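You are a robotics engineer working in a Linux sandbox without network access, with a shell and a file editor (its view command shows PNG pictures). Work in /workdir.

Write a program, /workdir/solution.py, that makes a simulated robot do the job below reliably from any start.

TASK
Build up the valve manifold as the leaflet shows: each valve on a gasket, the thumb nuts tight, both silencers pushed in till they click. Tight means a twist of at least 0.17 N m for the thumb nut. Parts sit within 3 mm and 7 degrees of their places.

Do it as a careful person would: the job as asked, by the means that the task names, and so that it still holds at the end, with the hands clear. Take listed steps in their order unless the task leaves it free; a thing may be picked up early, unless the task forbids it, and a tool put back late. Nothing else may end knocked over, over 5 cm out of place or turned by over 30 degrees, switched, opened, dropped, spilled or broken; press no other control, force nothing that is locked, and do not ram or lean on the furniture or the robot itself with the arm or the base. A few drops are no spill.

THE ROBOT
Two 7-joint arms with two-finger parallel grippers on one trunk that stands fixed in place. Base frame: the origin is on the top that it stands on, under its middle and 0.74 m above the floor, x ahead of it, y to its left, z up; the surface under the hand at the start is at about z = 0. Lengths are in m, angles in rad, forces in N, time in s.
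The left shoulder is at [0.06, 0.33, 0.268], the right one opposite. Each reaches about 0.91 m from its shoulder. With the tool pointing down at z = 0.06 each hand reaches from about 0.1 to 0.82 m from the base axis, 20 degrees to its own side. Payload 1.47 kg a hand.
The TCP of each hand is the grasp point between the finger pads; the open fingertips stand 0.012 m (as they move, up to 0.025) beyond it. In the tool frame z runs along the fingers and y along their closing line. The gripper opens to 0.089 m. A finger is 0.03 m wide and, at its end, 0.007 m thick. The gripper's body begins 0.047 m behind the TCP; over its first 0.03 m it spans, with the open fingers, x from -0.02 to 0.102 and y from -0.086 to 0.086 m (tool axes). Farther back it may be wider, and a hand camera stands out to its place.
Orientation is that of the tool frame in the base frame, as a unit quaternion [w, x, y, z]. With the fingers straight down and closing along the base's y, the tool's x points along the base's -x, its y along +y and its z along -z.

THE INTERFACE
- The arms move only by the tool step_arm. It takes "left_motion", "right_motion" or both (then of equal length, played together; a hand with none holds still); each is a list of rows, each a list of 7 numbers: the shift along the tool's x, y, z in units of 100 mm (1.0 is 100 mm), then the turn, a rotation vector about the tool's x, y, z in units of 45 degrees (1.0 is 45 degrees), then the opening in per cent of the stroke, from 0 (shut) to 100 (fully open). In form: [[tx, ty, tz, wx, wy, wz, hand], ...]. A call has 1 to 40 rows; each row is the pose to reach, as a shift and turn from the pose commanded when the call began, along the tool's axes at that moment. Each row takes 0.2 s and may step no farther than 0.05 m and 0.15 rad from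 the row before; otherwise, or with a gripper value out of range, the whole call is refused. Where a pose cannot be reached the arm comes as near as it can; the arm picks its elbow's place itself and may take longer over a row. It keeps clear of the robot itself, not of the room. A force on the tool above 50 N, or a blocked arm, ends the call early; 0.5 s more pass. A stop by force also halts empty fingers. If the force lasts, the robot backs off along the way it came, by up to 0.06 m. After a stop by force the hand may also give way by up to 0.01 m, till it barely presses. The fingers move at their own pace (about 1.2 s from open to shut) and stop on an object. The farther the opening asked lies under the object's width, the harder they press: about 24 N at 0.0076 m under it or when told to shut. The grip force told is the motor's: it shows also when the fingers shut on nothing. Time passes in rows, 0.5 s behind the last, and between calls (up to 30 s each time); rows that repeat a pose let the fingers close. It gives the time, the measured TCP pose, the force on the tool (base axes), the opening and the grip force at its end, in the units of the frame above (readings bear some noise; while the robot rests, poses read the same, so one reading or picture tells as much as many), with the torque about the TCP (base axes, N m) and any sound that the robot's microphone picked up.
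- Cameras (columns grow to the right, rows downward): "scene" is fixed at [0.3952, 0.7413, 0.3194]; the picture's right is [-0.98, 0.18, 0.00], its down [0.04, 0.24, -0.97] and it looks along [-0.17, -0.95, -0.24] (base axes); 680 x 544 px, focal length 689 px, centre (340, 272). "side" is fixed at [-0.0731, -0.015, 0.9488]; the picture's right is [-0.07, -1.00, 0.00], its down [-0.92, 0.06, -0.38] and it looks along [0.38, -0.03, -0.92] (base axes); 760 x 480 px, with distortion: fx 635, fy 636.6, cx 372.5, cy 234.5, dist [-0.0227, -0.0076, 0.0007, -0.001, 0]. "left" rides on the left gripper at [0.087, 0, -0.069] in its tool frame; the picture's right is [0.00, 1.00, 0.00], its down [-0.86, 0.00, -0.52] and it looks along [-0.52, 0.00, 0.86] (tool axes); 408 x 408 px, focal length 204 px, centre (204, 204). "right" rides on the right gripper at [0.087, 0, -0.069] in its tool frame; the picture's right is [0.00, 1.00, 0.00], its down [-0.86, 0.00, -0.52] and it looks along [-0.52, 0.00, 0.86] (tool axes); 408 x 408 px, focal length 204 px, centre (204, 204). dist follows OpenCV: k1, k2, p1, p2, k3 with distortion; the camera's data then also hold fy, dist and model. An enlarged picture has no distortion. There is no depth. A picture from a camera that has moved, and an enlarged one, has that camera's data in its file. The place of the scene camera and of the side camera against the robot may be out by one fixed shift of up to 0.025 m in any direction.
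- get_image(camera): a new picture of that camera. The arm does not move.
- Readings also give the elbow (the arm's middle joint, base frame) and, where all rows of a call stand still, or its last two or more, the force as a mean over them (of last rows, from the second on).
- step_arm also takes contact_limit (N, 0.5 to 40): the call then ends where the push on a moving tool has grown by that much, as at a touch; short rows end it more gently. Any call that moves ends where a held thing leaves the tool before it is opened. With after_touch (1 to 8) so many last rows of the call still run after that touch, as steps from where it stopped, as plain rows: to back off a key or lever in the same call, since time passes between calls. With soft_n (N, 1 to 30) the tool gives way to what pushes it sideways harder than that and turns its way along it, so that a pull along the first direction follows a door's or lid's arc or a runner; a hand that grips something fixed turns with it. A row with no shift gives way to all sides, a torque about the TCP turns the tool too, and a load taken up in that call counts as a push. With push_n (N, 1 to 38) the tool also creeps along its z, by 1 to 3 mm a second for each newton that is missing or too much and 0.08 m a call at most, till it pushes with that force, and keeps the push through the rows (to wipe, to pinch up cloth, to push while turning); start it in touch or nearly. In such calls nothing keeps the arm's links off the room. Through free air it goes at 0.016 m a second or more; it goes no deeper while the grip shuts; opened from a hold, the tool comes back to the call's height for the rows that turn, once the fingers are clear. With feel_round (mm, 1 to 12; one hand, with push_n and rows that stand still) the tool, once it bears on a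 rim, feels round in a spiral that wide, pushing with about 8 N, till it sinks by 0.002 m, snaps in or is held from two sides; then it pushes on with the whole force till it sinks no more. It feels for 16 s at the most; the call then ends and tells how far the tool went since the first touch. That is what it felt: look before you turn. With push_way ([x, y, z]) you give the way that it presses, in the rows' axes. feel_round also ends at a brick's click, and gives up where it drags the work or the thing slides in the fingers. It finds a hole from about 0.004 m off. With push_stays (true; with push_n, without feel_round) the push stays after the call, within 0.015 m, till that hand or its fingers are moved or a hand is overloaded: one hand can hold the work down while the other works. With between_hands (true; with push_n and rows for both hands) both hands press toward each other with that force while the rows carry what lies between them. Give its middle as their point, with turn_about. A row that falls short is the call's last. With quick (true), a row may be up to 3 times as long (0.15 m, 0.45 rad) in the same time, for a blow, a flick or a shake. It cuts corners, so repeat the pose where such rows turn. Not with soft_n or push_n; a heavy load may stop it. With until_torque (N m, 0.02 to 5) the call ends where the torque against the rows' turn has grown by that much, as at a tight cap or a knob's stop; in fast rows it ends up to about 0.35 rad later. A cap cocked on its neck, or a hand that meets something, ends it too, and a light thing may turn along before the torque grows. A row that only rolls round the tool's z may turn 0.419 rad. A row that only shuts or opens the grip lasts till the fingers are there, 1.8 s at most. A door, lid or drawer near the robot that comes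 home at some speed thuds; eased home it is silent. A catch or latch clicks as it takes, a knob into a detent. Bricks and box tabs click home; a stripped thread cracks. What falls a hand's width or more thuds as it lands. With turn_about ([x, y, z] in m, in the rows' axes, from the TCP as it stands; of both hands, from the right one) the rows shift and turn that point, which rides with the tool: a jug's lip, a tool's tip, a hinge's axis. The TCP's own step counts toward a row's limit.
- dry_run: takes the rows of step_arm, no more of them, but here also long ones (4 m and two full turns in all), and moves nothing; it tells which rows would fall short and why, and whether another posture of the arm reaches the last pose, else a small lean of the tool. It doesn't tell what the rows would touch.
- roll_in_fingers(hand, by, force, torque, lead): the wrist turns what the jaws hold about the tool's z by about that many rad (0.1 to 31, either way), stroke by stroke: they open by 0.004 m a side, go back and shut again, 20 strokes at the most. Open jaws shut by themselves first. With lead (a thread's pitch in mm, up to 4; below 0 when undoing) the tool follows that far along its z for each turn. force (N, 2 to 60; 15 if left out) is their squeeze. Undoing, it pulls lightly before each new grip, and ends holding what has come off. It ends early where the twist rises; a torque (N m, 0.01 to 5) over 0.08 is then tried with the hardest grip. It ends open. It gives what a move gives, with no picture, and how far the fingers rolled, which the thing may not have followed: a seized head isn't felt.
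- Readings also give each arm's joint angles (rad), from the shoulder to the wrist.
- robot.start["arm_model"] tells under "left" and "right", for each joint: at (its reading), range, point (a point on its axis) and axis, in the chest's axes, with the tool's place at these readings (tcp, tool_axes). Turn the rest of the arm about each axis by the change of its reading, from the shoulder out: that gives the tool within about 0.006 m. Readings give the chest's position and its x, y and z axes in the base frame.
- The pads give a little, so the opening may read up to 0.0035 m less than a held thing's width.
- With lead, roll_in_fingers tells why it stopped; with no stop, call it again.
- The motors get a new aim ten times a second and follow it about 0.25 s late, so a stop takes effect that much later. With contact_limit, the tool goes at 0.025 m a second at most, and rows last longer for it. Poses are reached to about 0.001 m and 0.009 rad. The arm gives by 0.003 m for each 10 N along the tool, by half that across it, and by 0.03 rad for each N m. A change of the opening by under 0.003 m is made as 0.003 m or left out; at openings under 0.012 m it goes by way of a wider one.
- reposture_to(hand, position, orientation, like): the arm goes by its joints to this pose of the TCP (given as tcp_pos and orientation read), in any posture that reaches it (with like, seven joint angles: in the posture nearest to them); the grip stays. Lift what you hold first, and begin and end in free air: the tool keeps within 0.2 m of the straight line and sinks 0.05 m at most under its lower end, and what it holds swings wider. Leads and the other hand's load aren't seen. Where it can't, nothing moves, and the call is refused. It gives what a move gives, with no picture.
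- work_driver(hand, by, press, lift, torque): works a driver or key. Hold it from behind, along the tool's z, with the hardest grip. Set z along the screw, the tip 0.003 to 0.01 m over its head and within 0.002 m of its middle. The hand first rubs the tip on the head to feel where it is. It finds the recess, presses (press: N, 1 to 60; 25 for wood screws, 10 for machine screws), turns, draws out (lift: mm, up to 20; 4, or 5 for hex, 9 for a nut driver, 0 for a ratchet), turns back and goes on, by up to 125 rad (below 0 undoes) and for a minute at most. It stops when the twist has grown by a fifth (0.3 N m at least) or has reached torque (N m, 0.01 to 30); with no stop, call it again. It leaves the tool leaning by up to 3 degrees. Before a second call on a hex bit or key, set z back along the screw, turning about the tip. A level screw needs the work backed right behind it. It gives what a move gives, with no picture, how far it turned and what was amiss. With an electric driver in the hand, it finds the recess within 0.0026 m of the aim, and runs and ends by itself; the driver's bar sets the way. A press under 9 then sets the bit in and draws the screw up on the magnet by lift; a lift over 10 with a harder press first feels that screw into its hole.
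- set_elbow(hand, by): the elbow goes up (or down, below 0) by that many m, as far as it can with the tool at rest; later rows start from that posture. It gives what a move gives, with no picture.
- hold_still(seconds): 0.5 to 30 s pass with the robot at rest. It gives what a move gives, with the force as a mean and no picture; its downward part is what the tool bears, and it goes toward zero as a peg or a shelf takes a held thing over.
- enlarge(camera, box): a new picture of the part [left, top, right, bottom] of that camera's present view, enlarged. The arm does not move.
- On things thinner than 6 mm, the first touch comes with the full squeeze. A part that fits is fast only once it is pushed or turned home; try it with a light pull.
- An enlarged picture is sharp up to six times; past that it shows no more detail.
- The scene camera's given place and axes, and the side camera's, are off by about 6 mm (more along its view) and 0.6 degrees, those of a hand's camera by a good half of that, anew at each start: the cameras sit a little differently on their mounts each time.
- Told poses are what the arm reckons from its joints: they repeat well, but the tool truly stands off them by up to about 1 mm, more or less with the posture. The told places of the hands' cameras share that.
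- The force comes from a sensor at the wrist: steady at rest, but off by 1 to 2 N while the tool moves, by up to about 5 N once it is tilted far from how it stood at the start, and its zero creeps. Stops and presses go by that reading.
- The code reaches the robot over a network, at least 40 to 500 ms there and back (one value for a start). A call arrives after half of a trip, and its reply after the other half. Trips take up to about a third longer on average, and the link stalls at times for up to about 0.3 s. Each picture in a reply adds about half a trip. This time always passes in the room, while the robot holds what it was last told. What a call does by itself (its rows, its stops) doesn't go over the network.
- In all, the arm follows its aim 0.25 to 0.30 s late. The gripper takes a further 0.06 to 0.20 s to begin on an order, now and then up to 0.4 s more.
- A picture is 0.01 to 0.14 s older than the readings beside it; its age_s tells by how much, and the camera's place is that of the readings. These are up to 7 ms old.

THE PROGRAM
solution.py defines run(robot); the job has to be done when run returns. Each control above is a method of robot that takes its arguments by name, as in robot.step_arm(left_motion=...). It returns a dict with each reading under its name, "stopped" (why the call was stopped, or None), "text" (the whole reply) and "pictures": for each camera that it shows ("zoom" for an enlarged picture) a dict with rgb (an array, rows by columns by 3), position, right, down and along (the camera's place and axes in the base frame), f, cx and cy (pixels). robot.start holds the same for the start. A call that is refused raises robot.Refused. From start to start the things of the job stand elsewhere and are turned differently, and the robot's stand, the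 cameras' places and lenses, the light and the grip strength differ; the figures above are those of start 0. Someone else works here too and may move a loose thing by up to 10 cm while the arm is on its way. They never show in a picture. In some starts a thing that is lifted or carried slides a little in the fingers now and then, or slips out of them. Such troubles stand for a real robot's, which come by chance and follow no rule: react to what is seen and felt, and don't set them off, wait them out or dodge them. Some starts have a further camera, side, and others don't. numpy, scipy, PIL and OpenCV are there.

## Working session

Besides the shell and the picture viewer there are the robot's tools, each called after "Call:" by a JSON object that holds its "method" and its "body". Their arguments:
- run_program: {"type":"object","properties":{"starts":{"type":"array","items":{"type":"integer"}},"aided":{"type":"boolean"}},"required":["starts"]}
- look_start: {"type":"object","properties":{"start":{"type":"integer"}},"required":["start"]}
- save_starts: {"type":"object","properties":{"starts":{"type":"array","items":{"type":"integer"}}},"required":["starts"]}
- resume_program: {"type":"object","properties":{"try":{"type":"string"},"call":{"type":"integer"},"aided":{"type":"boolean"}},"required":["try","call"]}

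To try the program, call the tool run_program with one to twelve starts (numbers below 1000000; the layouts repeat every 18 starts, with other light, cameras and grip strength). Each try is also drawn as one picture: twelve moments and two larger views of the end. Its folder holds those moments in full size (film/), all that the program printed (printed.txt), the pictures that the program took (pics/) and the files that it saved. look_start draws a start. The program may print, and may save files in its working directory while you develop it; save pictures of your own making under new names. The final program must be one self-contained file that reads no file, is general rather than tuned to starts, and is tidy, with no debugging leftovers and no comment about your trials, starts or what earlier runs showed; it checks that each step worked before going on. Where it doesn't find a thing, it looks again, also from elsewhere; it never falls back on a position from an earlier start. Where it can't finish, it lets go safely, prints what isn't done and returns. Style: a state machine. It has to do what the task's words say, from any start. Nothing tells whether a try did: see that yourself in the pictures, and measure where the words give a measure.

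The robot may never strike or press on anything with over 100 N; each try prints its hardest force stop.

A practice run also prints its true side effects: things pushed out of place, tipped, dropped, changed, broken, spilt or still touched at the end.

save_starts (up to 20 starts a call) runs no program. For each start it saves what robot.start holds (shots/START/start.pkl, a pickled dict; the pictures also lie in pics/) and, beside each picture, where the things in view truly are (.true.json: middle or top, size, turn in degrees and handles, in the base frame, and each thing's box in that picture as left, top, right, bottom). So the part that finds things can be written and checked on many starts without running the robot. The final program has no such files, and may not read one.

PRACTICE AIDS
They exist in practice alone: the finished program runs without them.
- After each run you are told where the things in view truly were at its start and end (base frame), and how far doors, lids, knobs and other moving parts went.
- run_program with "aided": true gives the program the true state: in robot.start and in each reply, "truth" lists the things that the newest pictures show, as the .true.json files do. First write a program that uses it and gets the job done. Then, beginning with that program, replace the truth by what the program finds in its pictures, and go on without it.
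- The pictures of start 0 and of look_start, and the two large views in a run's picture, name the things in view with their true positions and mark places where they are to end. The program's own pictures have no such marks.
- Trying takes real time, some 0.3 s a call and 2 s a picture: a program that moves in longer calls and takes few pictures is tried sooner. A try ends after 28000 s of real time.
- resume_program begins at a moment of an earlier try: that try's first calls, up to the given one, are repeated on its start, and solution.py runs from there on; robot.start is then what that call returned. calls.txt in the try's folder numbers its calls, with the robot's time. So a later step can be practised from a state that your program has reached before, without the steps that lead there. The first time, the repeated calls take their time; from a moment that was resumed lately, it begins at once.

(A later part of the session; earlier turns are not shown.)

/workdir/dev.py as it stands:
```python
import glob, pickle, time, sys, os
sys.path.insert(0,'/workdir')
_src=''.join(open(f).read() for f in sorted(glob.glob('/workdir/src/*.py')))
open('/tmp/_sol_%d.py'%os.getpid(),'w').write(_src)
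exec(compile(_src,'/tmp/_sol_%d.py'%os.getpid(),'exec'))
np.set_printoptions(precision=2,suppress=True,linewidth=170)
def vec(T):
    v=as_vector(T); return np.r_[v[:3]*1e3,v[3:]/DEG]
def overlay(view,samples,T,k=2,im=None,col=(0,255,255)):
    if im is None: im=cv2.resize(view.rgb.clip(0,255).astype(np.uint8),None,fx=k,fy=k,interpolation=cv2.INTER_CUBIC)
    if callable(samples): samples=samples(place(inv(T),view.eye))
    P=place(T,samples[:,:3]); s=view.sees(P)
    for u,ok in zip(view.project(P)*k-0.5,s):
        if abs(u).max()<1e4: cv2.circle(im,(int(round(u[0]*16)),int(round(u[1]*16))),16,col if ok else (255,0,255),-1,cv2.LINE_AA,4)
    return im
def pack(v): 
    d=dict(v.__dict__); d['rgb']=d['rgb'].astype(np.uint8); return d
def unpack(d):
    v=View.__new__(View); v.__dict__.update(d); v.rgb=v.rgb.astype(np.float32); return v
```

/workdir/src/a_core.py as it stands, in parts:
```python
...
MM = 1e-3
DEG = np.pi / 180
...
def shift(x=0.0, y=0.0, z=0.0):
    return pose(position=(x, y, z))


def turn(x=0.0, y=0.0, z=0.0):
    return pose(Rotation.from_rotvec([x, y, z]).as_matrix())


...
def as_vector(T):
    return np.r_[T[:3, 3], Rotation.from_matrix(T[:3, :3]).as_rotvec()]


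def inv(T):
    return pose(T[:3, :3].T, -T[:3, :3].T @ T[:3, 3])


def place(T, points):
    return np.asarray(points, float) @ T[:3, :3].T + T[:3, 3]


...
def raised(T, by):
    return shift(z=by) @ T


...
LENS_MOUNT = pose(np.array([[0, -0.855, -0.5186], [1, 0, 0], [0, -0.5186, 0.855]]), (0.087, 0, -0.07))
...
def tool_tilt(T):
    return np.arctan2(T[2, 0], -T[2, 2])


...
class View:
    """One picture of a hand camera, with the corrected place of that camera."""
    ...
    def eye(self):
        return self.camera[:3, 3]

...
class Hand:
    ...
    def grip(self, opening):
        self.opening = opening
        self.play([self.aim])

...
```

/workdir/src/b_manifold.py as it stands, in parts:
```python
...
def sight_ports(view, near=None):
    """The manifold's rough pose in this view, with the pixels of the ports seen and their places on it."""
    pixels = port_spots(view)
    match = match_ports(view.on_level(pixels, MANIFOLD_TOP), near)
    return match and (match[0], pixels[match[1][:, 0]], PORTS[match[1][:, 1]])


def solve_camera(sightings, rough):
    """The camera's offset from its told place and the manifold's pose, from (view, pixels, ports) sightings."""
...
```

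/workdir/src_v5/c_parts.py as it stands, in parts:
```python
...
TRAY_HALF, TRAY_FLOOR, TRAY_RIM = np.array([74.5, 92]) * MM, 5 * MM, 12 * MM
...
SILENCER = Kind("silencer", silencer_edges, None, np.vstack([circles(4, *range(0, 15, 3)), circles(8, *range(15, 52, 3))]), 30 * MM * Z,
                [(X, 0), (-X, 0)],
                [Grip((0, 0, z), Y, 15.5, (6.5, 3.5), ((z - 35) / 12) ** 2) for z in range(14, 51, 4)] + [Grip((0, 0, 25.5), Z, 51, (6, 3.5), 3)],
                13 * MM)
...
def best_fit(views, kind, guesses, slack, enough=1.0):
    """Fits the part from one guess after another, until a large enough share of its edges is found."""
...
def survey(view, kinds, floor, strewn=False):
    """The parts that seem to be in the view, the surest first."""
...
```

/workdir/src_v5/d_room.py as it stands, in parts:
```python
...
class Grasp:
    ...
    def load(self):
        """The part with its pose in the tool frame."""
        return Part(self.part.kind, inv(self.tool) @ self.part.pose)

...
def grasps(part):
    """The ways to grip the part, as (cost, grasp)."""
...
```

Call:
{"method": "run_program", "body": {"starts": [126,127,128,129,130,131,132,133,134], "aided": false}}

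```text
start 126: the program ran to its end; ended at 1440 s after 806 calls; force stops 0; side effects: none; picture: runs/043_start126/film.png
truly, at the start (base frame, m): valve gasket middle [0.268, 0.276, 0.019], turned -90.0 degrees; solenoid valve middle [0.367, 0.168, 0.019], turned -90.0 degrees; valve gasket middle [0.268, 0.222, 0.019], turned -90.0 degrees; solenoid valve middle [0.367, 0.276, 0.019], turned -90.0 degrees; valve gasket middle [0.268, 0.168, 0.019], turned -90.0 degrees; solenoid valve middle [0.367, 0.222, 0.019], turned -90.0 degrees; thumb nut middle [0.261, -0.252, 0.013], turned 91.0 degrees; thumb nut middle [0.287, -0.29, 0.013], turned -3.0 degrees; thumb nut middle [0.263, -0.36, 0.013], turned 91.0 degrees; silencer middle [0.331, -0.275, 0.033], turned 91.0 degrees; silencer middle [0.332, -0.335, 0.033], turned 91.0 degrees; leaflet middle [0.538, -0.04, 0.133], turned -90.0 degrees; valve manifold middle [0.303, -0.04, 0.038], turned -90.0 degrees; yellow parts tray middle [0.297, -0.306, 0.011], turned -89.0 degrees; grey valve tray middle [0.323, 0.222, 0.009], turned -90.0 degrees; folded blue t-shirt middle [0.553, -0.533, 0.031], turned -89.0 degrees
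truly, at the end (base frame, m): valve gasket middle [0.302, -0.091, 0.034], turned -91.0 degrees; solenoid valve middle [0.314, 0.009, 0.05], turned -90.0 degrees; valve gasket middle [0.303, -0.04, 0.034], turned -90.0 degrees; solenoid valve middle [0.314, -0.04, 0.05], turned -90.0 degrees; valve gasket middle [0.303, 0.01, 0.034], turned -90.0 degrees; solenoid valve middle [0.314, -0.091, 0.05], turned -90.0 degrees; thumb nut middle [0.303, -0.04, 0.072], turned 85.0 degrees; thumb nut middle [0.303, 0.01, 0.072], turned -12.0 degrees; thumb nut middle [0.303, -0.09, 0.072], turned 111.0 degrees; silencer middle [0.303, 0.064, 0.044], turned 147.0 degrees; silencer middle [0.303, -0.144, 0.044], turned 124.0 degrees; orange t-shirt middle [0.302, 0.491, 0.04], its own corners (two of the hem, then the upper outer ends) [[0.346, 0.432, 0.006], [0.298, 0.468, 0.005], [0.308, 0.59, 0.005], [0.385, 0.452, 0.005]], the middle of its top edge [0.295, 0.516, 0.061], 17% lying open; blue t-shirt middle [0.302, -0.569, 0.04], its own corners (two of the hem, then the upper outer ends) [[0.347, -0.628, 0.006], [0.298, -0.592, 0.005], [0.309, -0.47, 0.005], [0.385, -0.608, 0.005]], the middle of its top edge [0.295, -0.544, 0.061], 17% lying open; shirt basket middle [0.3, 0.495, 0.025], turned -90.0 degrees; shirt basket middle [0.3, -0.565, 0.025], turned -90.0 degrees; yellow parts tray middle [0.297, -0.306, 0.011], turned -89.0 degrees
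The manifold is built.

start 127: the program ran to its end; ended at 1226 s after 824 calls; force stops 0; side effects: none; picture: runs/043_start127/film.png
truly, at the start (base frame, m): valve gasket middle [0.266, 0.177, 0.019], turned -90.0 degrees; solenoid valve middle [0.366, 0.07, 0.019], turned -90.0 degrees; valve gasket middle [0.267, 0.123, 0.019], turned -90.0 degrees; solenoid valve middle [0.365, 0.178, 0.019], turned -90.0 degrees; valve gasket middle [0.267, 0.069, 0.019], turned -90.0 degrees; solenoid valve middle [0.366, 0.124, 0.019], turned -90.0 degrees; thumb nut middle [0.264, -0.347, 0.013], turned 93.0 degrees; thumb nut middle [0.276, -0.392, 0.013], turned 51.0 degrees; thumb nut middle [0.269, -0.455, 0.013], turned 93.0 degrees; silencer middle [0.319, -0.351, 0.013], turned -148.0 degrees; silencer middle [0.338, -0.428, 0.033], turned 93.0 degrees; leaflet middle [0.538, -0.14, 0.133], turned -90.0 degrees; yellow parts tray middle [0.302, -0.4, 0.011], turned -87.0 degrees; folded blue t-shirt middle [0.553, -0.633, 0.031], turned -89.0 degrees; blue t-shirt middle [0.302, -0.669, 0.04], its own corners (two of the hem, then the upper outer ends) [[0.346, -0.728, 0.006], [0.298, -0.692, 0.005], [0.309, -0.57, 0.005], [0.385, -0.708, 0.005]], the middle of its top edge [0.295, -0.644, 0.061], 17% lying open; folded blue t-shirt middle [0.561, -0.628, 0.01], turned -91.0 degrees
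truly, at the end (base frame, m): valve gasket middle [0.303, -0.19, 0.034], turned -90.0 degrees; solenoid valve middle [0.315, -0.091, 0.05], turned -90.0 degrees; valve gasket middle [0.303, -0.14, 0.034], turned -90.0 degrees; solenoid valve middle [0.314, -0.141, 0.05], turned -90.0 degrees; valve gasket middle [0.303, -0.09, 0.034], turned -90.0 degrees; solenoid valve middle [0.314, -0.191, 0.05], turned -90.0 degrees; thumb nut middle [0.303, -0.19, 0.072], turned 110.0 degrees; thumb nut middle [0.303, -0.14, 0.072], turned 95.0 degrees; thumb nut middle [0.303, -0.09, 0.072], turned 142.0 degrees; silencer middle [0.303, -0.244, 0.044], turned -71.0 degrees; silencer middle [0.303, -0.036, 0.044], turned 166.0 degrees; orange t-shirt middle [0.302, 0.391, 0.04], its own corners (two of the hem, then the upper outer ends) [[0.346, 0.332, 0.006], [0.298, 0.368, 0.005], [0.309, 0.49, 0.005], [0.385, 0.352, 0.005]], the middle of its top edge [0.295, 0.416, 0.061], 17% lying open; shirt basket middle [0.3, 0.395, 0.025], turned -90.0 degrees; yellow parts tray middle [0.302, -0.4, 0.011], turned -87.0 degrees; blue t-shirt middle [0.302, -0.669, 0.04], its own corners (two of the hem, then the upper outer ends) [[0.346, -0.728, 0.006], [0.298, -0.692, 0.005], [0.309, -0.57, 0.005], [0.385, -0.708, 0.005]], the middle of its top edge [0.295, -0.644, 0.061], 17% lying open; shirt basket middle [0.3, -0.665, 0.025], turned -90.0 degrees
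The manifold is built.

start 128: the program ran to its end; ended at 1357 s after 834 calls; force stops 0; side effects: none; picture: runs/043_start128/film.png
truly, at the start (base frame, m): valve gasket middle [0.268, 0.376, 0.019], turned -90.0 degrees; solenoid valve middle [0.367, 0.268, 0.019], turned -90.0 degrees; valve gasket middle [0.268, 0.322, 0.019], turned -90.0 degrees; solenoid valve middle [0.367, 0.376, 0.019], turned -90.0 degrees; valve gasket middle [0.268, 0.268, 0.019], turned -90.0 degrees; solenoid valve middle [0.367, 0.322, 0.019], turned -90.0 degrees; thumb nut middle [0.278, -0.146, 0.013], turned 162.0 degrees; thumb nut middle [0.254, -0.195, 0.013], turned 161.0 degrees; thumb nut middle [0.33, -0.257, 0.013], turned -64.0 degrees; silencer middle [0.354, -0.159, 0.013], turned -96.0 degrees; silencer middle [0.327, -0.208, 0.013], turned 15.0 degrees; leaflet middle [0.538, 0.06, 0.133], turned -90.0 degrees; valve manifold middle [0.303, 0.06, 0.038], turned -90.0 degrees; yellow parts tray middle [0.303, -0.202, 0.011], turned -90.0 degrees; grey valve tray middle [0.323, 0.322, 0.009], turned -90.0 degrees
truly, at the end (base frame, m): valve gasket middle [0.302, 0.059, 0.034], turned -90.0 degrees; solenoid valve middle [0.314, 0.109, 0.05], turned -90.0 degrees; valve gasket middle [0.303, 0.009, 0.034], turned -90.0 degrees; solenoid valve middle [0.313, 0.059, 0.05], turned -91.0 degrees; valve gasket middle [0.304, 0.109, 0.034], turned -90.0 degrees; solenoid valve middle [0.314, 0.009, 0.05], turned -90.0 degrees; thumb nut middle [0.303, 0.11, 0.072], turned 133.0 degrees; thumb nut middle [0.303, 0.01, 0.072], turned 171.0 degrees; thumb nut middle [0.303, 0.06, 0.072], turned -90.0 degrees; silencer middle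 [0.303, 0.164, 0.044], turned -42.0 degrees; silencer middle [0.302, -0.044, 0.044], turned -22.0 degrees; blue t-shirt middle [0.302, -0.469, 0.04], its own corners (two of the hem, then the upper outer ends) [[0.346, -0.528, 0.006], [0.298, -0.492, 0.005], [0.309, -0.37, 0.005], [0.385, -0.508, 0.005]], the middle of its top edge [0.295, -0.444, 0.061], 17% lying open; shirt basket middle [0.3, -0.465, 0.025], turned -90.0 degrees; orange t-shirt middle [0.302, 0.591, 0.04], its own corners (two of the hem, then the upper outer ends) [[0.346, 0.532, 0.006], [0.298, 0.568, 0.005], [0.309, 0.69, 0.005], [0.385, 0.552, 0.005]], the middle of its top edge [0.295, 0.616, 0.061], 17% lying open; grey valve tray middle [0.323, 0.322, 0.009], turned -90.0 degrees; shirt basket middle [0.3, 0.595, 0.025], turned -90.0 degrees
The manifold is built.

start 129: the program ran to its end; ended at 1341 s after 860 calls; force stops 0; side effects: none; picture: runs/043_start129/film.png
truly, at the start (base frame, m): valve gasket middle [0.201, 0.313, 0.019], turned -85.0 degrees; solenoid valve middle [0.309, 0.213, 0.019], turned -85.0 degrees; valve gasket middle [0.206, 0.259, 0.019], turned -85.0 degrees; solenoid valve middle [0.3, 0.321, 0.019], turned -85.0 degrees; valve gasket middle [0.21, 0.205, 0.019], turned -85.0 degrees; solenoid valve middle [0.304, 0.267, 0.019], turned -85.0 degrees; thumb nut middle [0.247, -0.201, 0.013], turned -31.0 degrees; thumb nut middle [0.219, -0.247, 0.013], turned 89.0 degrees; thumb nut middle [0.231, -0.294, 0.013], turned 116.0 degrees; silencer middle [0.263, -0.242, 0.013], turned 105.0 degrees; silencer middle [0.3, -0.262, 0.013], turned 116.0 degrees; leaflet middle [0.488, 0.01, 0.133], turned -90.0 degrees; grey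 valve tray middle [0.26, 0.263, 0.009], turned -85.0 degrees; valve manifold middle [0.253, 0.01, 0.038], turned -90.0 degrees; yellow parts tray middle [0.254, -0.248, 0.011], turned -91.0 degrees
truly, at the end (base frame, m): valve gasket middle [0.253, -0.04, 0.034], turned -90.0 degrees; solenoid valve middle [0.263, 0.06, 0.05], turned -89.0 degrees; valve gasket middle [0.253, 0.009, 0.034], turned -90.0 degrees; solenoid valve middle [0.264, 0.009, 0.05], turned -90.0 degrees; valve gasket middle [0.253, 0.06, 0.034], turned -89.0 degrees; solenoid valve middle [0.264, -0.041, 0.05], turned -90.0 degrees; thumb nut middle [0.252, -0.04, 0.072], turned 21.0 degrees; thumb nut middle [0.253, 0.06, 0.072], turned 95.0 degrees; thumb nut middle [0.253, 0.01, 0.072], turned 134.0 degrees; silencer middle [0.253, 0.114, 0.044], turned 66.0 degrees; silencer middle [0.252, -0.094, 0.044], turned -1.0 degrees; blue t-shirt middle [0.252, -0.519, 0.04], its own corners (two of the hem, then the upper outer ends) [[0.297, -0.578, 0.006], [0.248, -0.542, 0.005], [0.259, -0.42, 0.005], [0.335, -0.558, 0.005]], the middle of its top edge [0.245, -0.494, 0.061], 17% lying open; orange t-shirt middle [0.251, 0.541, 0.04], its own corners (two of the hem, then the upper outer ends) [[0.296, 0.482, 0.006], [0.248, 0.518, 0.005], [0.258, 0.64, 0.005], [0.335, 0.502, 0.005]], the middle of its top edge [0.245, 0.566, 0.061], 17% lying open; shirt basket middle [0.25, -0.515, 0.025], turned -90.0 degrees; shirt basket middle [0.25, 0.545, 0.025], turned -90.0 degrees; folded blue t-shirt middle [0.503, -0.483, 0.031], turned -89.0 degrees
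The manifold is built.

start 130: the program ran to its end; ended at 1283 s after 806 calls; force stops 0; side effects: none; picture: runs/043_start130/film.png
truly, at the start (base frame, m): valve gasket middle [0.268, 0.276, 0.019], turned -90.0 degrees; solenoid valve middle [0.367, 0.168, 0.019], turned -90.0 degrees; valve gasket middle [0.268, 0.222, 0.019], turned -90.0 degrees; solenoid valve middle [0.367, 0.276, 0.019], turned -90.0 degrees; valve gasket middle [0.268, 0.168, 0.019], turned -90.0 degrees; solenoid valve middle [0.367, 0.222, 0.019], turned -90.0 degrees; thumb nut middle [0.286, -0.248, 0.013], turned -142.0 degrees; thumb nut middle [0.268, -0.302, 0.013], turned 90.0 degrees; thumb nut middle [0.268, -0.356, 0.013], turned 90.0 degrees; silencer middle [0.338, -0.272, 0.033], turned 90.0 degrees; silencer middle [0.338, -0.332, 0.033], turned 90.0 degrees; leaflet middle [0.543, -0.042, 0.133], turned -91.0 degrees; grey valve tray middle [0.323, 0.222, 0.009], turned -90.0 degrees; valve manifold middle [0.303, -0.04, 0.038], turned -90.0 degrees; yellow parts tray middle [0.303, -0.302, 0.011], turned -90.0 degrees
truly, at the end (base frame, m): valve gasket middle [0.303, -0.09, 0.034], turned -90.0 degrees; solenoid valve middle [0.314, 0.011, 0.05], turned -90.0 degrees; valve gasket middle [0.303, -0.04, 0.034], turned -90.0 degrees; solenoid valve middle [0.314, -0.04, 0.05], turned -90.0 degrees; valve gasket middle [0.303, 0.01, 0.034], turned -90.0 degrees; solenoid valve middle [0.314, -0.09, 0.05], turned -90.0 degrees; thumb nut middle [0.303, 0.01, 0.072], turned -128.0 degrees; thumb nut middle [0.303, -0.09, 0.072], turned 103.0 degrees; thumb nut middle [0.303, -0.04, 0.072], turned 128.0 degrees; silencer middle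 [0.303, 0.064, 0.044], turned 139.0 degrees; silencer middle [0.303, -0.144, 0.044], turned 122.0 degrees; orange t-shirt middle [0.302, 0.491, 0.04], its own corners (two of the hem, then the upper outer ends) [[0.346, 0.432, 0.006], [0.298, 0.468, 0.005], [0.308, 0.59, 0.005], [0.385, 0.452, 0.005]], the middle of its top edge [0.295, 0.516, 0.061], 17% lying open; blue t-shirt middle [0.302, -0.569, 0.04], its own corners (two of the hem, then the upper outer ends) [[0.347, -0.628, 0.006], [0.298, -0.592, 0.005], [0.309, -0.47, 0.005], [0.385, -0.608, 0.005]], the middle of its top edge [0.295, -0.544, 0.061], 17% lying open; shirt basket middle [0.3, 0.495, 0.025], turned -90.0 degrees; shirt basket middle [0.3, -0.565, 0.025], turned -90.0 degrees; yellow parts tray middle [0.303, -0.302, 0.011], turned -90.0 degrees
The manifold is built.

start 131: the program ran to its end; ended at 1402 s after 892 calls; force stops 0; side effects: none; picture: runs/043_start131/film.png
truly, at the start (base frame, m): valve gasket middle [0.258, 0.322, 0.019], turned -91.0 degrees; solenoid valve middle [0.355, 0.212, 0.019], turned -91.0 degrees; valve gasket middle [0.257, 0.268, 0.019], turned -91.0 degrees; solenoid valve middle [0.357, 0.32, 0.019], turned -91.0 degrees; valve gasket middle [0.256, 0.214, 0.019], turned -91.0 degrees; solenoid valve middle [0.356, 0.266, 0.019], turned -91.0 degrees; thumb nut middle [0.255, -0.2, 0.013], turned 93.0 degrees; thumb nut middle [0.258, -0.254, 0.013], turned 93.0 degrees; thumb nut middle [0.335, -0.301, 0.013], turned -5.0 degrees; silencer middle [0.294, -0.284, 0.013], turned 120.0 degrees; silencer middle [0.316, -0.195, 0.013], turned 51.0 degrees; leaflet middle [0.545, 0.027, 0.133], turned -92.0 degrees;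 yellow parts tray middle [0.293, -0.252, 0.011], turned -87.0 degrees; valve manifold middle [0.303, 0.01, 0.038], turned -90.0 degrees; grey valve tray middle [0.312, 0.267, 0.009], turned -91.0 degrees; folded blue t-shirt middle [0.553, -0.483, 0.031], turned -89.0 degrees
truly, at the end (base frame, m): valve gasket middle [0.303, -0.04, 0.034], turned -91.0 degrees; solenoid valve middle [0.314, 0.06, 0.05], turned -90.0 degrees; valve gasket middle [0.303, 0.01, 0.034], turned -90.0 degrees; solenoid valve middle [0.315, 0.01, 0.05], turned -90.0 degrees; valve gasket middle [0.304, 0.06, 0.034], turned -90.0 degrees; solenoid valve middle [0.313, -0.04, 0.05], turned -90.0 degrees; thumb nut middle [0.303, 0.06, 0.072], turned 99.0 degrees; thumb nut middle [0.303, 0.01, 0.072], turned 112.0 degrees; thumb nut middle [0.303, -0.04, 0.072], turned -73.0 degrees; silencer middle [0.303, 0.114, 0.044], turned -179.0 degrees; silencer middle [0.303, -0.094, 0.044], turned 0.0 degrees; blue t-shirt middle [0.302, -0.519, 0.04], its own corners (two of the hem, then the upper outer ends) [[0.347, -0.578, 0.006], [0.298, -0.542, 0.005], [0.309, -0.42, 0.005], [0.385, -0.558, 0.005]], the middle of its top edge [0.295, -0.494, 0.061], 17% lying open; orange t-shirt middle [0.301, 0.541, 0.04], its own corners (two of the hem, then the upper outer ends) [[0.346, 0.482, 0.006], [0.298, 0.518, 0.005], [0.308, 0.64, 0.005], [0.385, 0.502, 0.005]], the middle of its top edge [0.295, 0.566, 0.061], 17% lying open; shirt basket middle [0.3, -0.515, 0.025], turned -90.0 degrees; shirt basket middle [0.3, 0.545, 0.025], turned -90.0 degrees; grey valve tray middle [0.312, 0.267, 0.009], turned -91.0 degrees
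The manifold is built.

start 132: the program ran to its end; ended at 1545 s after 950 calls; force stops 0; side effects: none; picture: runs/043_start132/film.png
truly, at the start (base frame, m): valve gasket middle [0.262, 0.338, 0.019], turned -94.0 degrees; solenoid valve middle [0.354, 0.224, 0.019], turned -94.0 degrees; valve gasket middle [0.259, 0.284, 0.019], turned -94.0 degrees; solenoid valve middle [0.361, 0.332, 0.019], turned -94.0 degrees; valve gasket middle [0.255, 0.23, 0.019], turned -94.0 degrees; solenoid valve middle [0.358, 0.278, 0.019], turned -94.0 degrees; thumb nut middle [0.268, -0.198, 0.013], turned 90.0 degrees; thumb nut middle [0.268, -0.252, 0.013], turned 90.0 degrees; thumb nut middle [0.268, -0.306, 0.013], turned 90.0 degrees; silencer middle [0.319, -0.204, 0.013], turned 12.0 degrees; silencer middle [0.334, -0.244, 0.013], turned 170.0 degrees; leaflet middle [0.538, 0.01, 0.133], turned -90.0 degrees; grey valve tray middle [0.314, 0.281, 0.009], turned -94.0 degrees; valve manifold middle [0.303, 0.01, 0.038], turned -90.0 degrees; yellow parts tray middle [0.303, -0.252, 0.011], turned -90.0 degrees
truly, at the end (base frame, m): valve gasket middle [0.303, -0.041, 0.034], turned -90.0 degrees; solenoid valve middle [0.315, 0.06, 0.05], turned -90.0 degrees; valve gasket middle [0.303, 0.01, 0.034], turned -90.0 degrees; solenoid valve middle [0.314, 0.01, 0.05], turned -90.0 degrees; valve gasket middle [0.303, 0.059, 0.034], turned -90.0 degrees; solenoid valve middle [0.314, -0.04, 0.05], turned -90.0 degrees; thumb nut middle [0.303, 0.06, 0.072], turned 111.0 degrees; thumb nut middle [0.303, 0.01, 0.072], turned 87.0 degrees; thumb nut middle [0.303, -0.04, 0.072], turned 108.0 degrees; silencer middle [0.303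, 0.114, 0.044], turned -13.0 degrees; silencer middle [0.303, -0.094, 0.044], turned -38.0 degrees; blue t-shirt middle [0.302, -0.519, 0.04], its own corners (two of the hem, then the upper outer ends) [[0.346, -0.578, 0.006], [0.298, -0.542, 0.005], [0.309, -0.42, 0.005], [0.385, -0.558, 0.005]], the middle of its top edge [0.295, -0.494, 0.061], 17% lying open; orange t-shirt middle [0.302, 0.541, 0.04], its own corners (two of the hem, then the upper outer ends) [[0.346, 0.482, 0.006], [0.298, 0.518, 0.005], [0.309, 0.64, 0.005], [0.385, 0.502, 0.005]], the middle of its top edge [0.295, 0.566, 0.061], 17% lying open; shirt basket middle [0.3, -0.515, 0.025], turned -90.0 degrees; shirt basket middle [0.3, 0.545, 0.025], turned -90.0 degrees; grey valve tray middle [0.314, 0.281, 0.009], turned -94.0 degrees
CARRY: the left hand was stopped: stopped in row 2 (left hand): the held thing left the tool; the commanded pose is now the measured one
The manifold is built.

start 133: the program ran to its end; ended at 1617 s after 916 calls; force stops 0; side effects: none; picture: runs/043_start133/film.png
truly, at the start (base frame, m): valve gasket middle [0.268, 0.276, 0.019], turned -90.0 degrees; solenoid valve middle [0.367, 0.168, 0.019], turned -90.0 degrees; valve gasket middle [0.268, 0.222, 0.019], turned -90.0 degrees; solenoid valve middle [0.367, 0.276, 0.019], turned -90.0 degrees; valve gasket middle [0.268, 0.168, 0.019], turned -90.0 degrees; solenoid valve middle [0.367, 0.222, 0.019], turned -90.0 degrees; thumb nut middle [0.256, -0.259, 0.013], turned 54.0 degrees; thumb nut middle [0.268, -0.302, 0.013], turned 90.0 degrees; thumb nut middle [0.268, -0.356, 0.013], turned 90.0 degrees; silencer middle [0.306, -0.259, 0.013], turned 114.0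 degrees; silencer middle [0.328, -0.301, 0.013], turned 159.0 degrees; leaflet middle [0.538, -0.04, 0.133], turned -90.0 degrees; grey valve tray middle [0.323, 0.222, 0.009], turned -90.0 degrees; valve manifold middle [0.303, -0.04, 0.038], turned -90.0 degrees; yellow parts tray middle [0.303, -0.302, 0.011], turned -90.0 degrees
truly, at the end (base frame, m): valve gasket middle [0.302, -0.089, 0.034], turned -88.0 degrees; solenoid valve middle [0.313, 0.011, 0.05], turned -88.0 degrees; valve gasket middle [0.303, -0.039, 0.034], turned -90.0 degrees; solenoid valve middle [0.315, -0.04, 0.05], turned -90.0 degrees; valve gasket middle [0.303, 0.01, 0.034], turned -88.0 degrees; solenoid valve middle [0.315, -0.09, 0.05], turned -90.0 degrees; thumb nut middle [0.303, -0.09, 0.072], turned 45.0 degrees; thumb nut middle [0.303, -0.04, 0.072], turned 104.0 degrees; thumb nut middle [0.303, 0.01, 0.072], turned 124.0 degrees; silencer middle [0.303, 0.064, 0.044], turned 5.0 degrees; silencer middle [0.303, -0.144, 0.044], turned -68.0 degrees; orange t-shirt middle [0.302, 0.491, 0.04], its own corners (two of the hem, then the upper outer ends) [[0.346, 0.432, 0.006], [0.298, 0.468, 0.005], [0.308, 0.59, 0.005], [0.385, 0.452, 0.005]], the middle of its top edge [0.295, 0.516, 0.061], 17% lying open; blue t-shirt middle [0.302, -0.569, 0.04], its own corners (two of the hem, then the upper outer ends) [[0.347, -0.628, 0.006], [0.298, -0.592, 0.005], [0.309, -0.47, 0.005], [0.385, -0.608, 0.005]], the middle of its top edge [0.295, -0.544, 0.061], 17% lying open; shirt basket middle [0.3, 0.495, 0.025], turned -90.0 degrees; shirt basket middle [0.3, -0.565, 0.025], turned -90.0 degrees; yellow parts tray middle [0.303, -0.302, 0.011], turned -90.0 degrees
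LOWER: the silencer doesn't go down to its seat
The manifold is built.

start 134: the program ran to its end; ended at 1381 s after 804 calls; force stops 0; side effects: none; picture: runs/043_start134/film.png
truly, at the start (base frame, m): valve gasket middle [0.204, 0.271, 0.019], turned -88.0 degrees; solenoid valve middle [0.306, 0.166, 0.019], turned -88.0 degrees; valve gasket middle [0.206, 0.217, 0.019], turned -88.0 degrees; solenoid valve middle [0.303, 0.274, 0.019], turned -88.0 degrees; valve gasket middle [0.208, 0.163, 0.019], turned -88.0 degrees; solenoid valve middle [0.305, 0.22, 0.019], turned -88.0 degrees; thumb nut middle [0.218, -0.259, 0.013], turned 95.0 degrees; thumb nut middle [0.223, -0.313, 0.013], turned 95.0 degrees; thumb nut middle [0.287, -0.313, 0.013], turned -76.0 degrees; silencer middle [0.29, -0.276, 0.033], turned 95.0 degrees; silencer middle [0.272, -0.366, 0.013], turned -122.0 degrees; leaflet middle [0.489, -0.059, 0.133], turned -90.0 degrees; valve manifold middle [0.253, -0.04, 0.038], turned -90.0 degrees; folded blue t-shirt middle [0.503, -0.533, 0.031], turned -89.0 degrees; grey valve tray middle [0.261, 0.219, 0.009], turned -88.0 degrees; folded blue t-shirt middle [0.511, -0.528, 0.01], turned -91.0 degrees
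truly, at the end (base frame, m): valve gasket middle [0.253, -0.091, 0.034], turned -90.0 degrees; solenoid valve middle [0.264, 0.01, 0.05], turned -90.0 degrees; valve gasket middle [0.253, -0.04, 0.034], turned -90.0 degrees; solenoid valve middle [0.264, -0.041, 0.05], turned -90.0 degrees; valve gasket middle [0.253, 0.009, 0.034], turned -90.0 degrees; solenoid valve middle [0.264, -0.091, 0.05], turned -90.0 degrees; thumb nut middle [0.253, -0.09, 0.072], turned -48.0 degrees; thumb nut middle [0.253, -0.04, 0.072], turned 154.0 degrees; thumb nut middle [0.253, 0.01, 0.072], turned 24.0 degrees; silencer middle [0.253, 0.064, 0.044], turned 138.0 degrees; silencer middle [0.253, -0.144, 0.044], turned -30.0 degrees; orange t-shirt middle [0.252, 0.491, 0.04], its own corners (two of the hem, then the upper outer ends) [[0.296, 0.432, 0.006], [0.248, 0.468, 0.005], [0.259, 0.59, 0.005], [0.335, 0.452, 0.005]], the middle of its top edge [0.245, 0.516, 0.061], 17% lying open; blue t-shirt middle [0.252, -0.569, 0.04], its own corners (two of the hem, then the upper outer ends) [[0.296, -0.628, 0.006], [0.248, -0.592, 0.005], [0.259, -0.47, 0.005], [0.335, -0.608, 0.005]], the middle of its top edge [0.245, -0.544, 0.061], 17% lying open; shirt basket middle [0.25, 0.495, 0.025], turned -90.0 degrees; shirt basket middle [0.25, -0.565, 0.025], turned -90.0 degrees; yellow parts tray middle [0.257, -0.309, 0.011], turned -85.0 degrees
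The manifold is built.
```

```bash
cd /workdir && for s in 132 133; do echo == $s; awk '{c=substr($4,1,1); if($4=="reposture_to")c="R"; if($4=="enlarge")c="E"; printf "%s", c; if(c=="E") printf "(%s)",$1}' runs/043_start$s/calls.txt | sed 's/sRds/~/g' | sed 's/ssssssssssssssssssssssssssssssssssssssssssssssssssssss*/[screw]/g' | cut -c130-; echo; done; ls runs/043_start133/pics | tail -80 | grep png | tr '\n' ' '
```

```text
== 132
7)~E(122)ssss~E(131)E(132)~E(137)~E(142)~sssssE(152)~E(157)ssss~E(166)E(167)~E(172)~E(177)~sssssE(187)~E(192)ssss~E(201)E(202)~E(207)E(208)~E(213)E(214)~E(219)~E(224)~sssssE(234)~E(239)ssss~E(248)E(249)~E(254)~E(259)~sssssE(269)ssss~E(278)E(279)~E(284)~E(289)~E(294)~sssssE(304)~sss~E(316)~E(321)~sssssE(331)~E(336)ssss~E(345)E(346)~E(351)~E(356)~sssssE(366)~E(371)ssss~E(380)E(381)~E(386)~E(391)~E(396)~sssssE(406)~E(411)ssss~E(420)E(421)~E(426)E(427)~E(432)E(433)~~E(442)~E(447)~sssssE(457)~E(462)ssss~E(471)E(472)~[screw]~E(550)E(551)~E(556)~E(561)~sssssE(571)~E(576)ssss~E(585)E(586)~[screw]~E(664)E(665)~E(670)~E(675)~sssssE(685)~E(690)ssss~E(699)E(700)~[screw]~E(778)E(779)~E(784)E(785)~E(790)E(791)~E(796)~E(801)~sssss~sss~E(822)~E(827)~sssssE(837)~E(842)ssss~E(851)E(852)~ss~E(863)E(864)~E(869)~E(874)~sssss~sss~E(895)~E(900)~sssssE(910)~E(915)ssss~E(924)E(925)~ss~E(936)E(937)~E(942)E(943)sss~

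== 133
7)~E(122)ssss~E(131)E(132)~E(137)~E(142)~sssssE(152)~E(157)ssss~E(166)E(167)~E(172)~E(177)~sssssE(187)~E(192)ssssss~E(203)E(204)~E(209)E(210)~E(215)E(216)~E(221)~E(226)~sssssE(236)~E(241)ssssss~E(252)E(253)~E(258)~E(263)~sssssE(273)~E(278)ssss~E(287)E(288)~E(293)~E(298)~sssssE(308)~E(313)ssss~E(322)E(323)~E(328)E(329)~E(334)E(335)~~E(344)~E(349)~sssssE(359)~E(364)ssss~E(373)E(374)~[screw]~E(452)E(453)~E(458)~E(463)~sssssE(473)~E(478)ssss~E(487)E(488)~[screw]~E(566)E(567)~E(572)~E(577)~sssssE(587)~E(592)ssss~E(601)E(602)~[screw]~E(680)E(681)~E(686)E(687)~E(692)E(693)~E(698)~E(703)~sssss~sss~E(724)~E(729)~sssssE(739)~E(744)ssssss~E(755)E(756)~ss~E(767)E(768)~E(773)~E(778)~sssss~sss~E(799)~E(804)~sssssE(814)~E(819)sssssssE(827)sssssssE(835)ssssssss~sss~E(855)E(856)~E(861)~E(866)~sssssE(876)~E(881)ssss~E(890)E(891)~ss~E(902)E(903)~E(908)E(909)sss~

644_zoom.png 649_zoom.png 658_zoom.png 659_zoom.png 740_zoom.png 741_zoom.png 746_zoom.png 747_zoom.png 753_zoom.png 754_zoom.png 759_zoom.png 764_zoom.png 785_zoom.png 791_zoom.png 801_zoom.png 806_zoom.png 817_zoom.png 818_zoom.png 830_zoom.png 831_zoom.png 836_zoom.png 841_zoom.png 863_zoom.png 868_zoom.png 878_zoom.png 883_zoom.png 892_zoom.png 900_zoom.png 921_zoom.png 922_zoom.png 927_zoom.png 932_zoom.png 942_zoom.png 947_zoom.png 957_zoom.png 958_zoom.png 969_zoom.png 970_zoom.png 975_zoom.png 976_zoom.png 
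```

```bash
cd /workdir && python - <<'EOT'
import glob,cv2,numpy as np,os
def zooms(r): return sorted(glob.glob(f'runs/{r}/pics/*_zoom.png'),key=lambda p:int(os.path.basename(p).split('_')[0]))
def calls(r): return [int(l.split()[0]) for l in open(f'runs/{r}/calls.txt') if l.split()[-1]=='enlarge']
tiles=[]
for r,ns in (('043_start132',(269,278,284,289,294,304,321,331)),('043_start133',(804,814,819,827,835,866,876,881))):
    z,c=zooms(r),calls(r); print(len(z),len(c))
    for n in ns:
        im=cv2.resize(cv2.imread(z[c.index(n)]),(300,300)); cv2.putText(im,f'{r[-3:]} #{n}',(4,18),0,0.6,(0,255,255),2); tiles.append(im)
cv2.imwrite('v/inc.png',np.vstack([np.hstack(tiles[i:i+4]) for i in range(0,16,4)]))
EOT
sed -n 819,852p runs/043_start133/calls.txt | awk '{printf "%s:%s ",$1,$2}'
```

```text
127 127
119 119
819:1376.8 820:1378.2 821:1380.0 822:1397.3 823:1398.4 824:1415.7 825:1417.0 826:1418.6 827:1418.7 828:1420.7 829:1422.5 830:1439.9 831:1441.2 832:1458.4 833:1459.5 834:1461.0 835:1461.2 836:1462.7 837:1464.6 838:1481.9 839:1483.2 840:1500.5 841:1501.7 842:1503.2 843:1504.1 844:1505.5 845:1508.9 846:1509.0 847:1510.7 848:1513.1 849:1514.4 850:1515.6 851:1516.9 852:1522.8 
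```

View /workdir/v/inc.png

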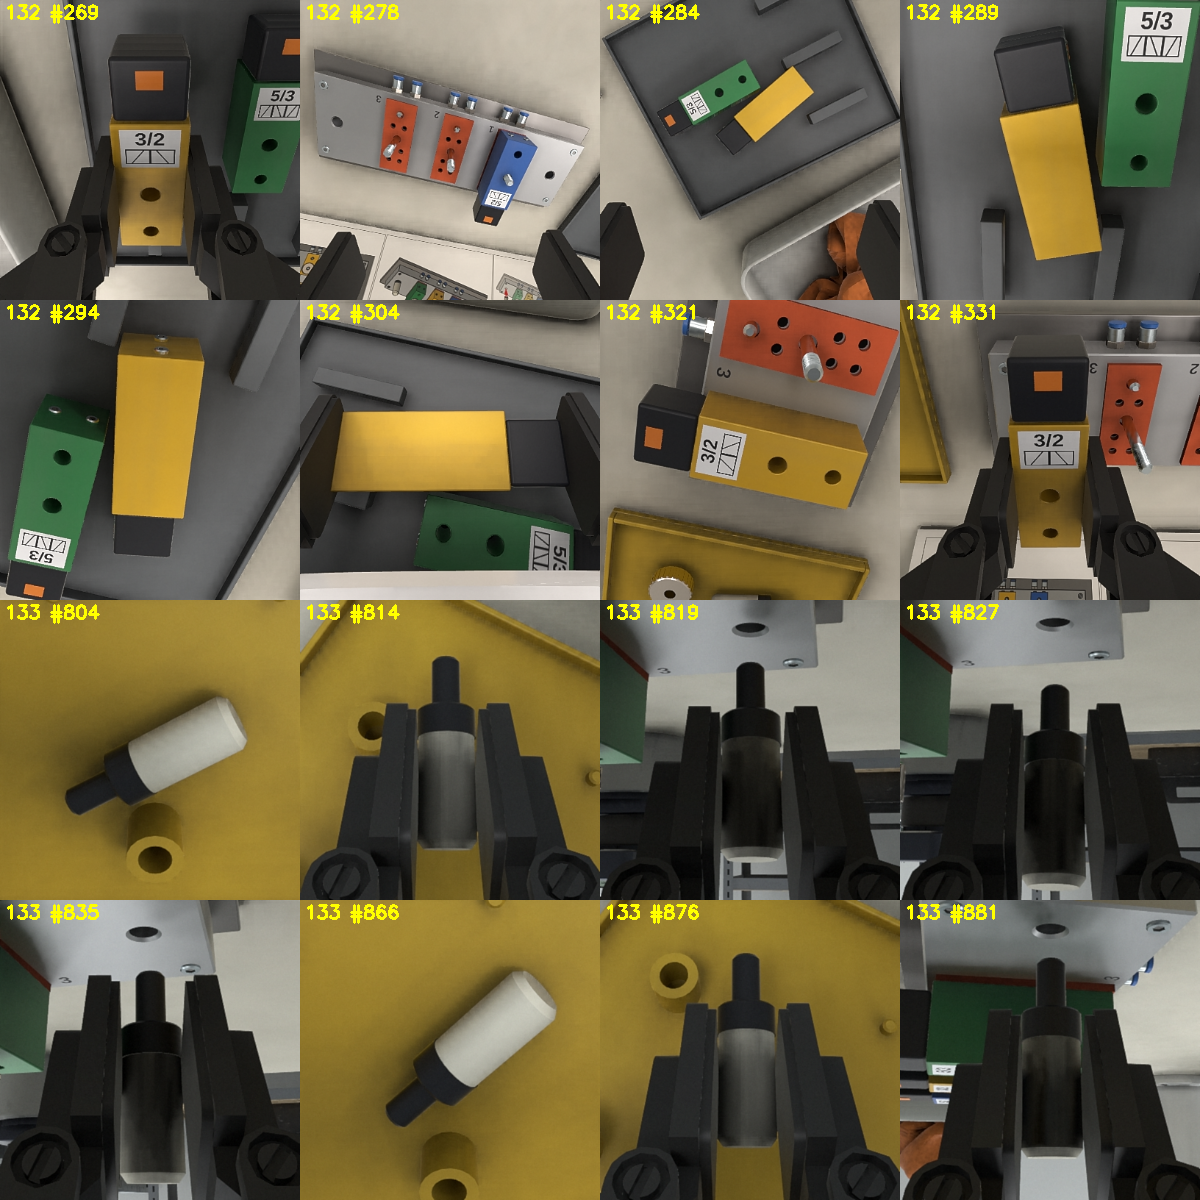

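```bash
cd /workdir && cp solution.py final_a.py && rm -rf src_v6 && cp -r src src_v6 && cat > solution.py <<'EOT'
import pickle
def run(robot):
    r=robot.get_image(camera='right')
    T=r['truth']; T=T['things'] if isinstance(T,dict) else T
    print([{k:v for k,v in t.items() if k!='box'} for t in T if t['name'] in('silencer',)])
    print(r['right_tcp_pos'],r['right_orientation'],r['right_grip_width'])
    z=robot.enlarge(camera='right',box=[130,200,280,350])
    robot.get_image(camera='scene')
    T=robot.get_image(camera='left')['truth']
EOT
```

```text
(no output)
```

Call:
{"method": "resume_program", "body": {"try": "043_start133", "call": 820, "aided": true}}

```text
start 133: the program crashed; ended at 1378 s after 1 calls; force stops 0; side effects: vm silencer is still touched; picture: runs/044_start133/film.png
truly, at the start (base frame, m): valve gasket middle [0.268, 0.276, 0.019], turned -90.0 degrees; solenoid valve middle [0.367, 0.168, 0.019], turned -90.0 degrees; valve gasket middle [0.268, 0.222, 0.019], turned -90.0 degrees; solenoid valve middle [0.367, 0.276, 0.019], turned -90.0 degrees; valve gasket middle [0.268, 0.168, 0.019], turned -90.0 degrees; solenoid valve middle [0.367, 0.222, 0.019], turned -90.0 degrees; thumb nut middle [0.256, -0.259, 0.013], turned 54.0 degrees; thumb nut middle [0.268, -0.302, 0.013], turned 90.0 degrees; thumb nut middle [0.268, -0.356, 0.013], turned 90.0 degrees; silencer middle [0.306, -0.259, 0.013], turned 114.0 degrees; silencer middle [0.328, -0.301, 0.013], turned 159.0 degrees; leaflet middle [0.538, -0.04, 0.133], turned -90.0 degrees; grey valve tray middle [0.323, 0.222, 0.009], turned -90.0 degrees; valve manifold middle [0.303, -0.04, 0.038], turned -90.0 degrees; yellow parts tray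 middle [0.303, -0.302, 0.011], turned -90.0 degrees
truly, at the end (base frame, m): valve gasket middle [0.302, -0.089, 0.034], turned -88.0 degrees; solenoid valve middle [0.313, 0.011, 0.05], turned -88.0 degrees; valve gasket middle [0.303, -0.039, 0.034], turned -90.0 degrees; solenoid valve middle [0.315, -0.04, 0.05], turned -90.0 degrees; valve gasket middle [0.303, 0.01, 0.034], turned -88.0 degrees; solenoid valve middle [0.315, -0.09, 0.05], turned -90.0 degrees; thumb nut middle [0.303, -0.09, 0.072], turned 44.0 degrees; thumb nut middle [0.303, -0.04, 0.072], turned 104.0 degrees; thumb nut middle [0.303, 0.01, 0.072], turned 124.0 degrees; silencer middle [0.303, 0.064, 0.044], turned 5.0 degrees; silencer middle [0.303, -0.145, 0.065], turned 2.0 degrees; valve manifold middle [0.303, -0.04, 0.038], turned -90.0 degrees; yellow parts tray middle [0.303, -0.302, 0.011], turned -90.0 degrees; leaflet middle [0.538, -0.04, 0.133], turned -90.0 degrees; orange t-shirt middle [0.302, 0.491, 0.04], its own corners (two of the hem, then the upper outer ends) [[0.346, 0.432, 0.006], [0.298, 0.468, 0.005], [0.308, 0.59, 0.005], [0.385, 0.452, 0.005]], the middle of its top edge [0.295, 0.516, 0.061], 17% lying open; shirt basket middle [0.3, 0.495, 0.025], turned -90.0 degrees
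[{'name': 'silencer', 'centre': [0.303, 0.064, 0.044], 'size': [0.016, 0.016, 0.051], 'yaw': 5.0, 'tilt': 0, 'foot_top_z': [0.018, 0.069]}, {'name': 'silencer', 'centre': [0.303, -0.145, 0.065], 'size': [0.016, 0.016, 0.051], 'yaw': 2.0, 'tilt': 9, 'foot_top_z': [0.038, 0.091]}]
Traceback (most recent call last):
  File "solution.py", line 6, in run
    print(r['right_tcp_pos'],r['right_orientation'],r['right_grip_width'])
          ~^^^^^^^^^^^^^^^^^
KeyError: 'right_tcp_pos'
```

```bash
cd /workdir && cp final_a.py solution.py && cat > t_dark.py <<'EOT'
import sys,glob,os,json
from dev import *
def zooms(r): return sorted(glob.glob(f'runs/{r}/pics/*_zoom.png'),key=lambda p:int(os.path.basename(p).split('_')[0]))
def calls(r): return [int(l.split()[0]) for l in open(f'runs/{r}/calls.txt') if l.split()[-1]=='enlarge']
r='043_start133'; z,c=zooms(r),calls(r)
def pic(n):
    p=z[c.index(n)]; d=json.load(open(p[:-4]+'.json')); d['rgb']=cv2.imread(p)[...,::-1]; return d
def view(n,corr=np.eye(4),w=0.0889):
    d=pic(n); v=View(d,corr,np.eye(4),w); tool=v.told@inv(LENS_MOUNT); v=View(d,corr,tool,w); return v,tool
first=sight_ports(view(13)[0]); S=[]
for n in (18,23,28,33,38,43,48):
    v,_=view(n); s=sight_ports(v,first[0])
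    if s: S.append((v,*s[1:]))
corr,man,sc=solve_camera(S,first[0]); print(vec(corr),vec(man),sc)
def pitch(L): return np.degrees(np.arctan2(L[2,2],L[0,2]))
v,_=view(804,corr); parts=survey(v,[SILENCER],lambda v,p,r:np.full(len(p),TRAY_FLOOR)); print(len(parts),vec(parts[0].pose),parts[0].sureness)
v,tool=view(814,corr,0.0155); print('tool',tool[:3,3]*1e3,tool_tilt(tool)/DEG)
L0=inv(tool)@raised(parts[0].pose,0.03); L0[1,3]=0
g=min(((np.linalg.norm(as_vector(inv(gr.tool)@raised(tool,-0.03))*[1,1,1,.05,.05,.05]),gr) for _,gr in grasps(parts[0])),key=lambda p:p[0]); print(g[0],g[1].grip.point,g[1].tilt/DEG); g=g[1]
L=g.load.pose; print('grasp pitch',pitch(L))
pickle.dump((corr,man,L,g.grip.point),open('dark.pkl','wb'))
for n in (814,819,827,835):
    v,tool=view(n,corr,0.0155); axis=g.grip.axis
    pivot=shift(*place(L,np.multiply(g.grip.point,MM)))
    H=[(a,x,zz) for a in (0,-9,9) for x in (0,-3,3) for zz in (0,3,6,-3)]
    slid=[raised(tool@shift(x*MM)@pivot@turn(y=a*DEG)@inv(pivot)@L,-zz*MM) for a,x,zz in H]
    slack=np.r_[1.5-axis,0.7+2.3*axis]
    fits=[best_fit([v],SILENCER,[T],slack) for T in slid]
    print('#',n,'first',round(fits[0].share,2),fits[0].count,'pitch',round(pitch(inv(tool)@fits[0].pose),1))
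    for h,f in sorted(zip(H,fits),key=lambda p:-p[1].merit)[:6]: print('   ',h,round(f.share,2),f.count,round(f.merit,1),'pitch',round(pitch(inv(tool)@f.pose),1),vec(inv(tool)@f.pose)[:3])
    f=best_fit([v],SILENCER,slid,slack,enough=0.6); L=inv(tool)@f.pose; print('  taken',round(f.share,2),round(pitch(L),1))
EOT
python t_dark.py
```

```text
[-3.66  0.29 -2.47 -0.08 -0.05  0.13] [303.34 -39.95  34.62   0.06  -0.01   0.09] 6.266712227737593e-05
1 [ 325.32 -355.06   15.01  -91.13   53.71   89.21] 0.9930476831353229
tool [ 302.13 -314.11   65.62] 55.23131342930747
0.0016695246640719506 (0, 0, 38) 55.0
grasp pitch -126.21821540373101
# 814 first 1.0 62 pitch -127.2
    (0, 0, 3) 1.0 63 31.5 pitch -127.2 [ 9.28 -0.1  51.16]
    (0, -3, 0) 1.0 63 31.5 pitch -127.3 [ 9.38 -0.1  51.04]
    (0, 3, 6) 1.0 63 31.5 pitch -127.1 [ 9.23 -0.1  51.19]
    (0, 0, 0) 1.0 62 31.0 pitch -127.2 [ 9.45 -0.1  50.96]
    (0, 3, 3) 0.98 63 30.5 pitch -127.3 [ 9.38 -0.1  51.08]
    (0, -3, -3) 1.0 60 30.0 pitch -126.5 [10.08 -0.09 49.93]
  taken 1.0 -127.2
# 819 first 0.71 63 pitch -126.6
    (0, -3, 0) 1.0 63 31.5 pitch -123.1 [ 6.48 -0.07 52.45]
    (-9, 3, -3) 0.98 60 29.0 pitch -121.7 [ 6.25 -0.08 52.62]
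    (0, -3, 3) 0.84 68 23.0 pitch -126.9 [ 7.28 -0.11 52.92]
    (-9, 0, 0) 0.85 66 23.0 pitch -120.3 [ 4.55 -0.05 53.87]
    (-9, -3, 0) 0.81 68 21.0 pitch -118.5 [ 3.06 -0.08 54.92]
    (0, 3, -3) 0.79 57 16.5 pitch -127.3 [10.59 -0.12 49.18]
  taken 0.71 -126.6
# 827 first 0.39 64 pitch -126.0
    (-9, -3, -3) 0.89 73 28.5 pitch -120.4 [-1.26  0.34 51.22]
    (0, -3, -3) 0.74 66 16.0 pitch -126.8 [ 3.46  0.25 47.95]
    (9, -3, -3) 0.6 65 6.5 pitch -135.2 [ 8.52  0.11 44.55]
    (9, -3, 0) 0.52 66 1.0 pitch -135.7 [10.02  0.09 46.34]
    (-9, 0, 0) 0.49 59 -0.5 pitch -115.8 [ 4.07 -0.11 54.1 ]
    (0, 0, 6) 0.0 1 -0.5 pitch -126.2 [13.6  -0.08 55.89]
  taken 0.74 -126.8
# 835 first 0.4 65 pitch -125.4
    (0, -3, -3) 0.97 64 30.0 pitch -123.6 [-0.78 -0.12 43.91]
    (-9, -3, -3) 0.73 73 16.5 pitch -116.0 [-6.33  0.2  47.06]
    (9, -3, -3) 0.73 63 14.5 pitch -132.5 [ 3.73  0.11 40.66]
    (-9, -3, 0) 0.67 81 13.5 pitch -116.8 [-5.29  0.21 49.43]
    (-9, 0, -3) 0.64 69 9.5 pitch -117.7 [-3.29  0.1  48.04]
    (0, 0, -3) 0.61 62 7.0 pitch -124.7 [ 1.68 -0.12 44.69]
  taken 0.61 -124.7
```

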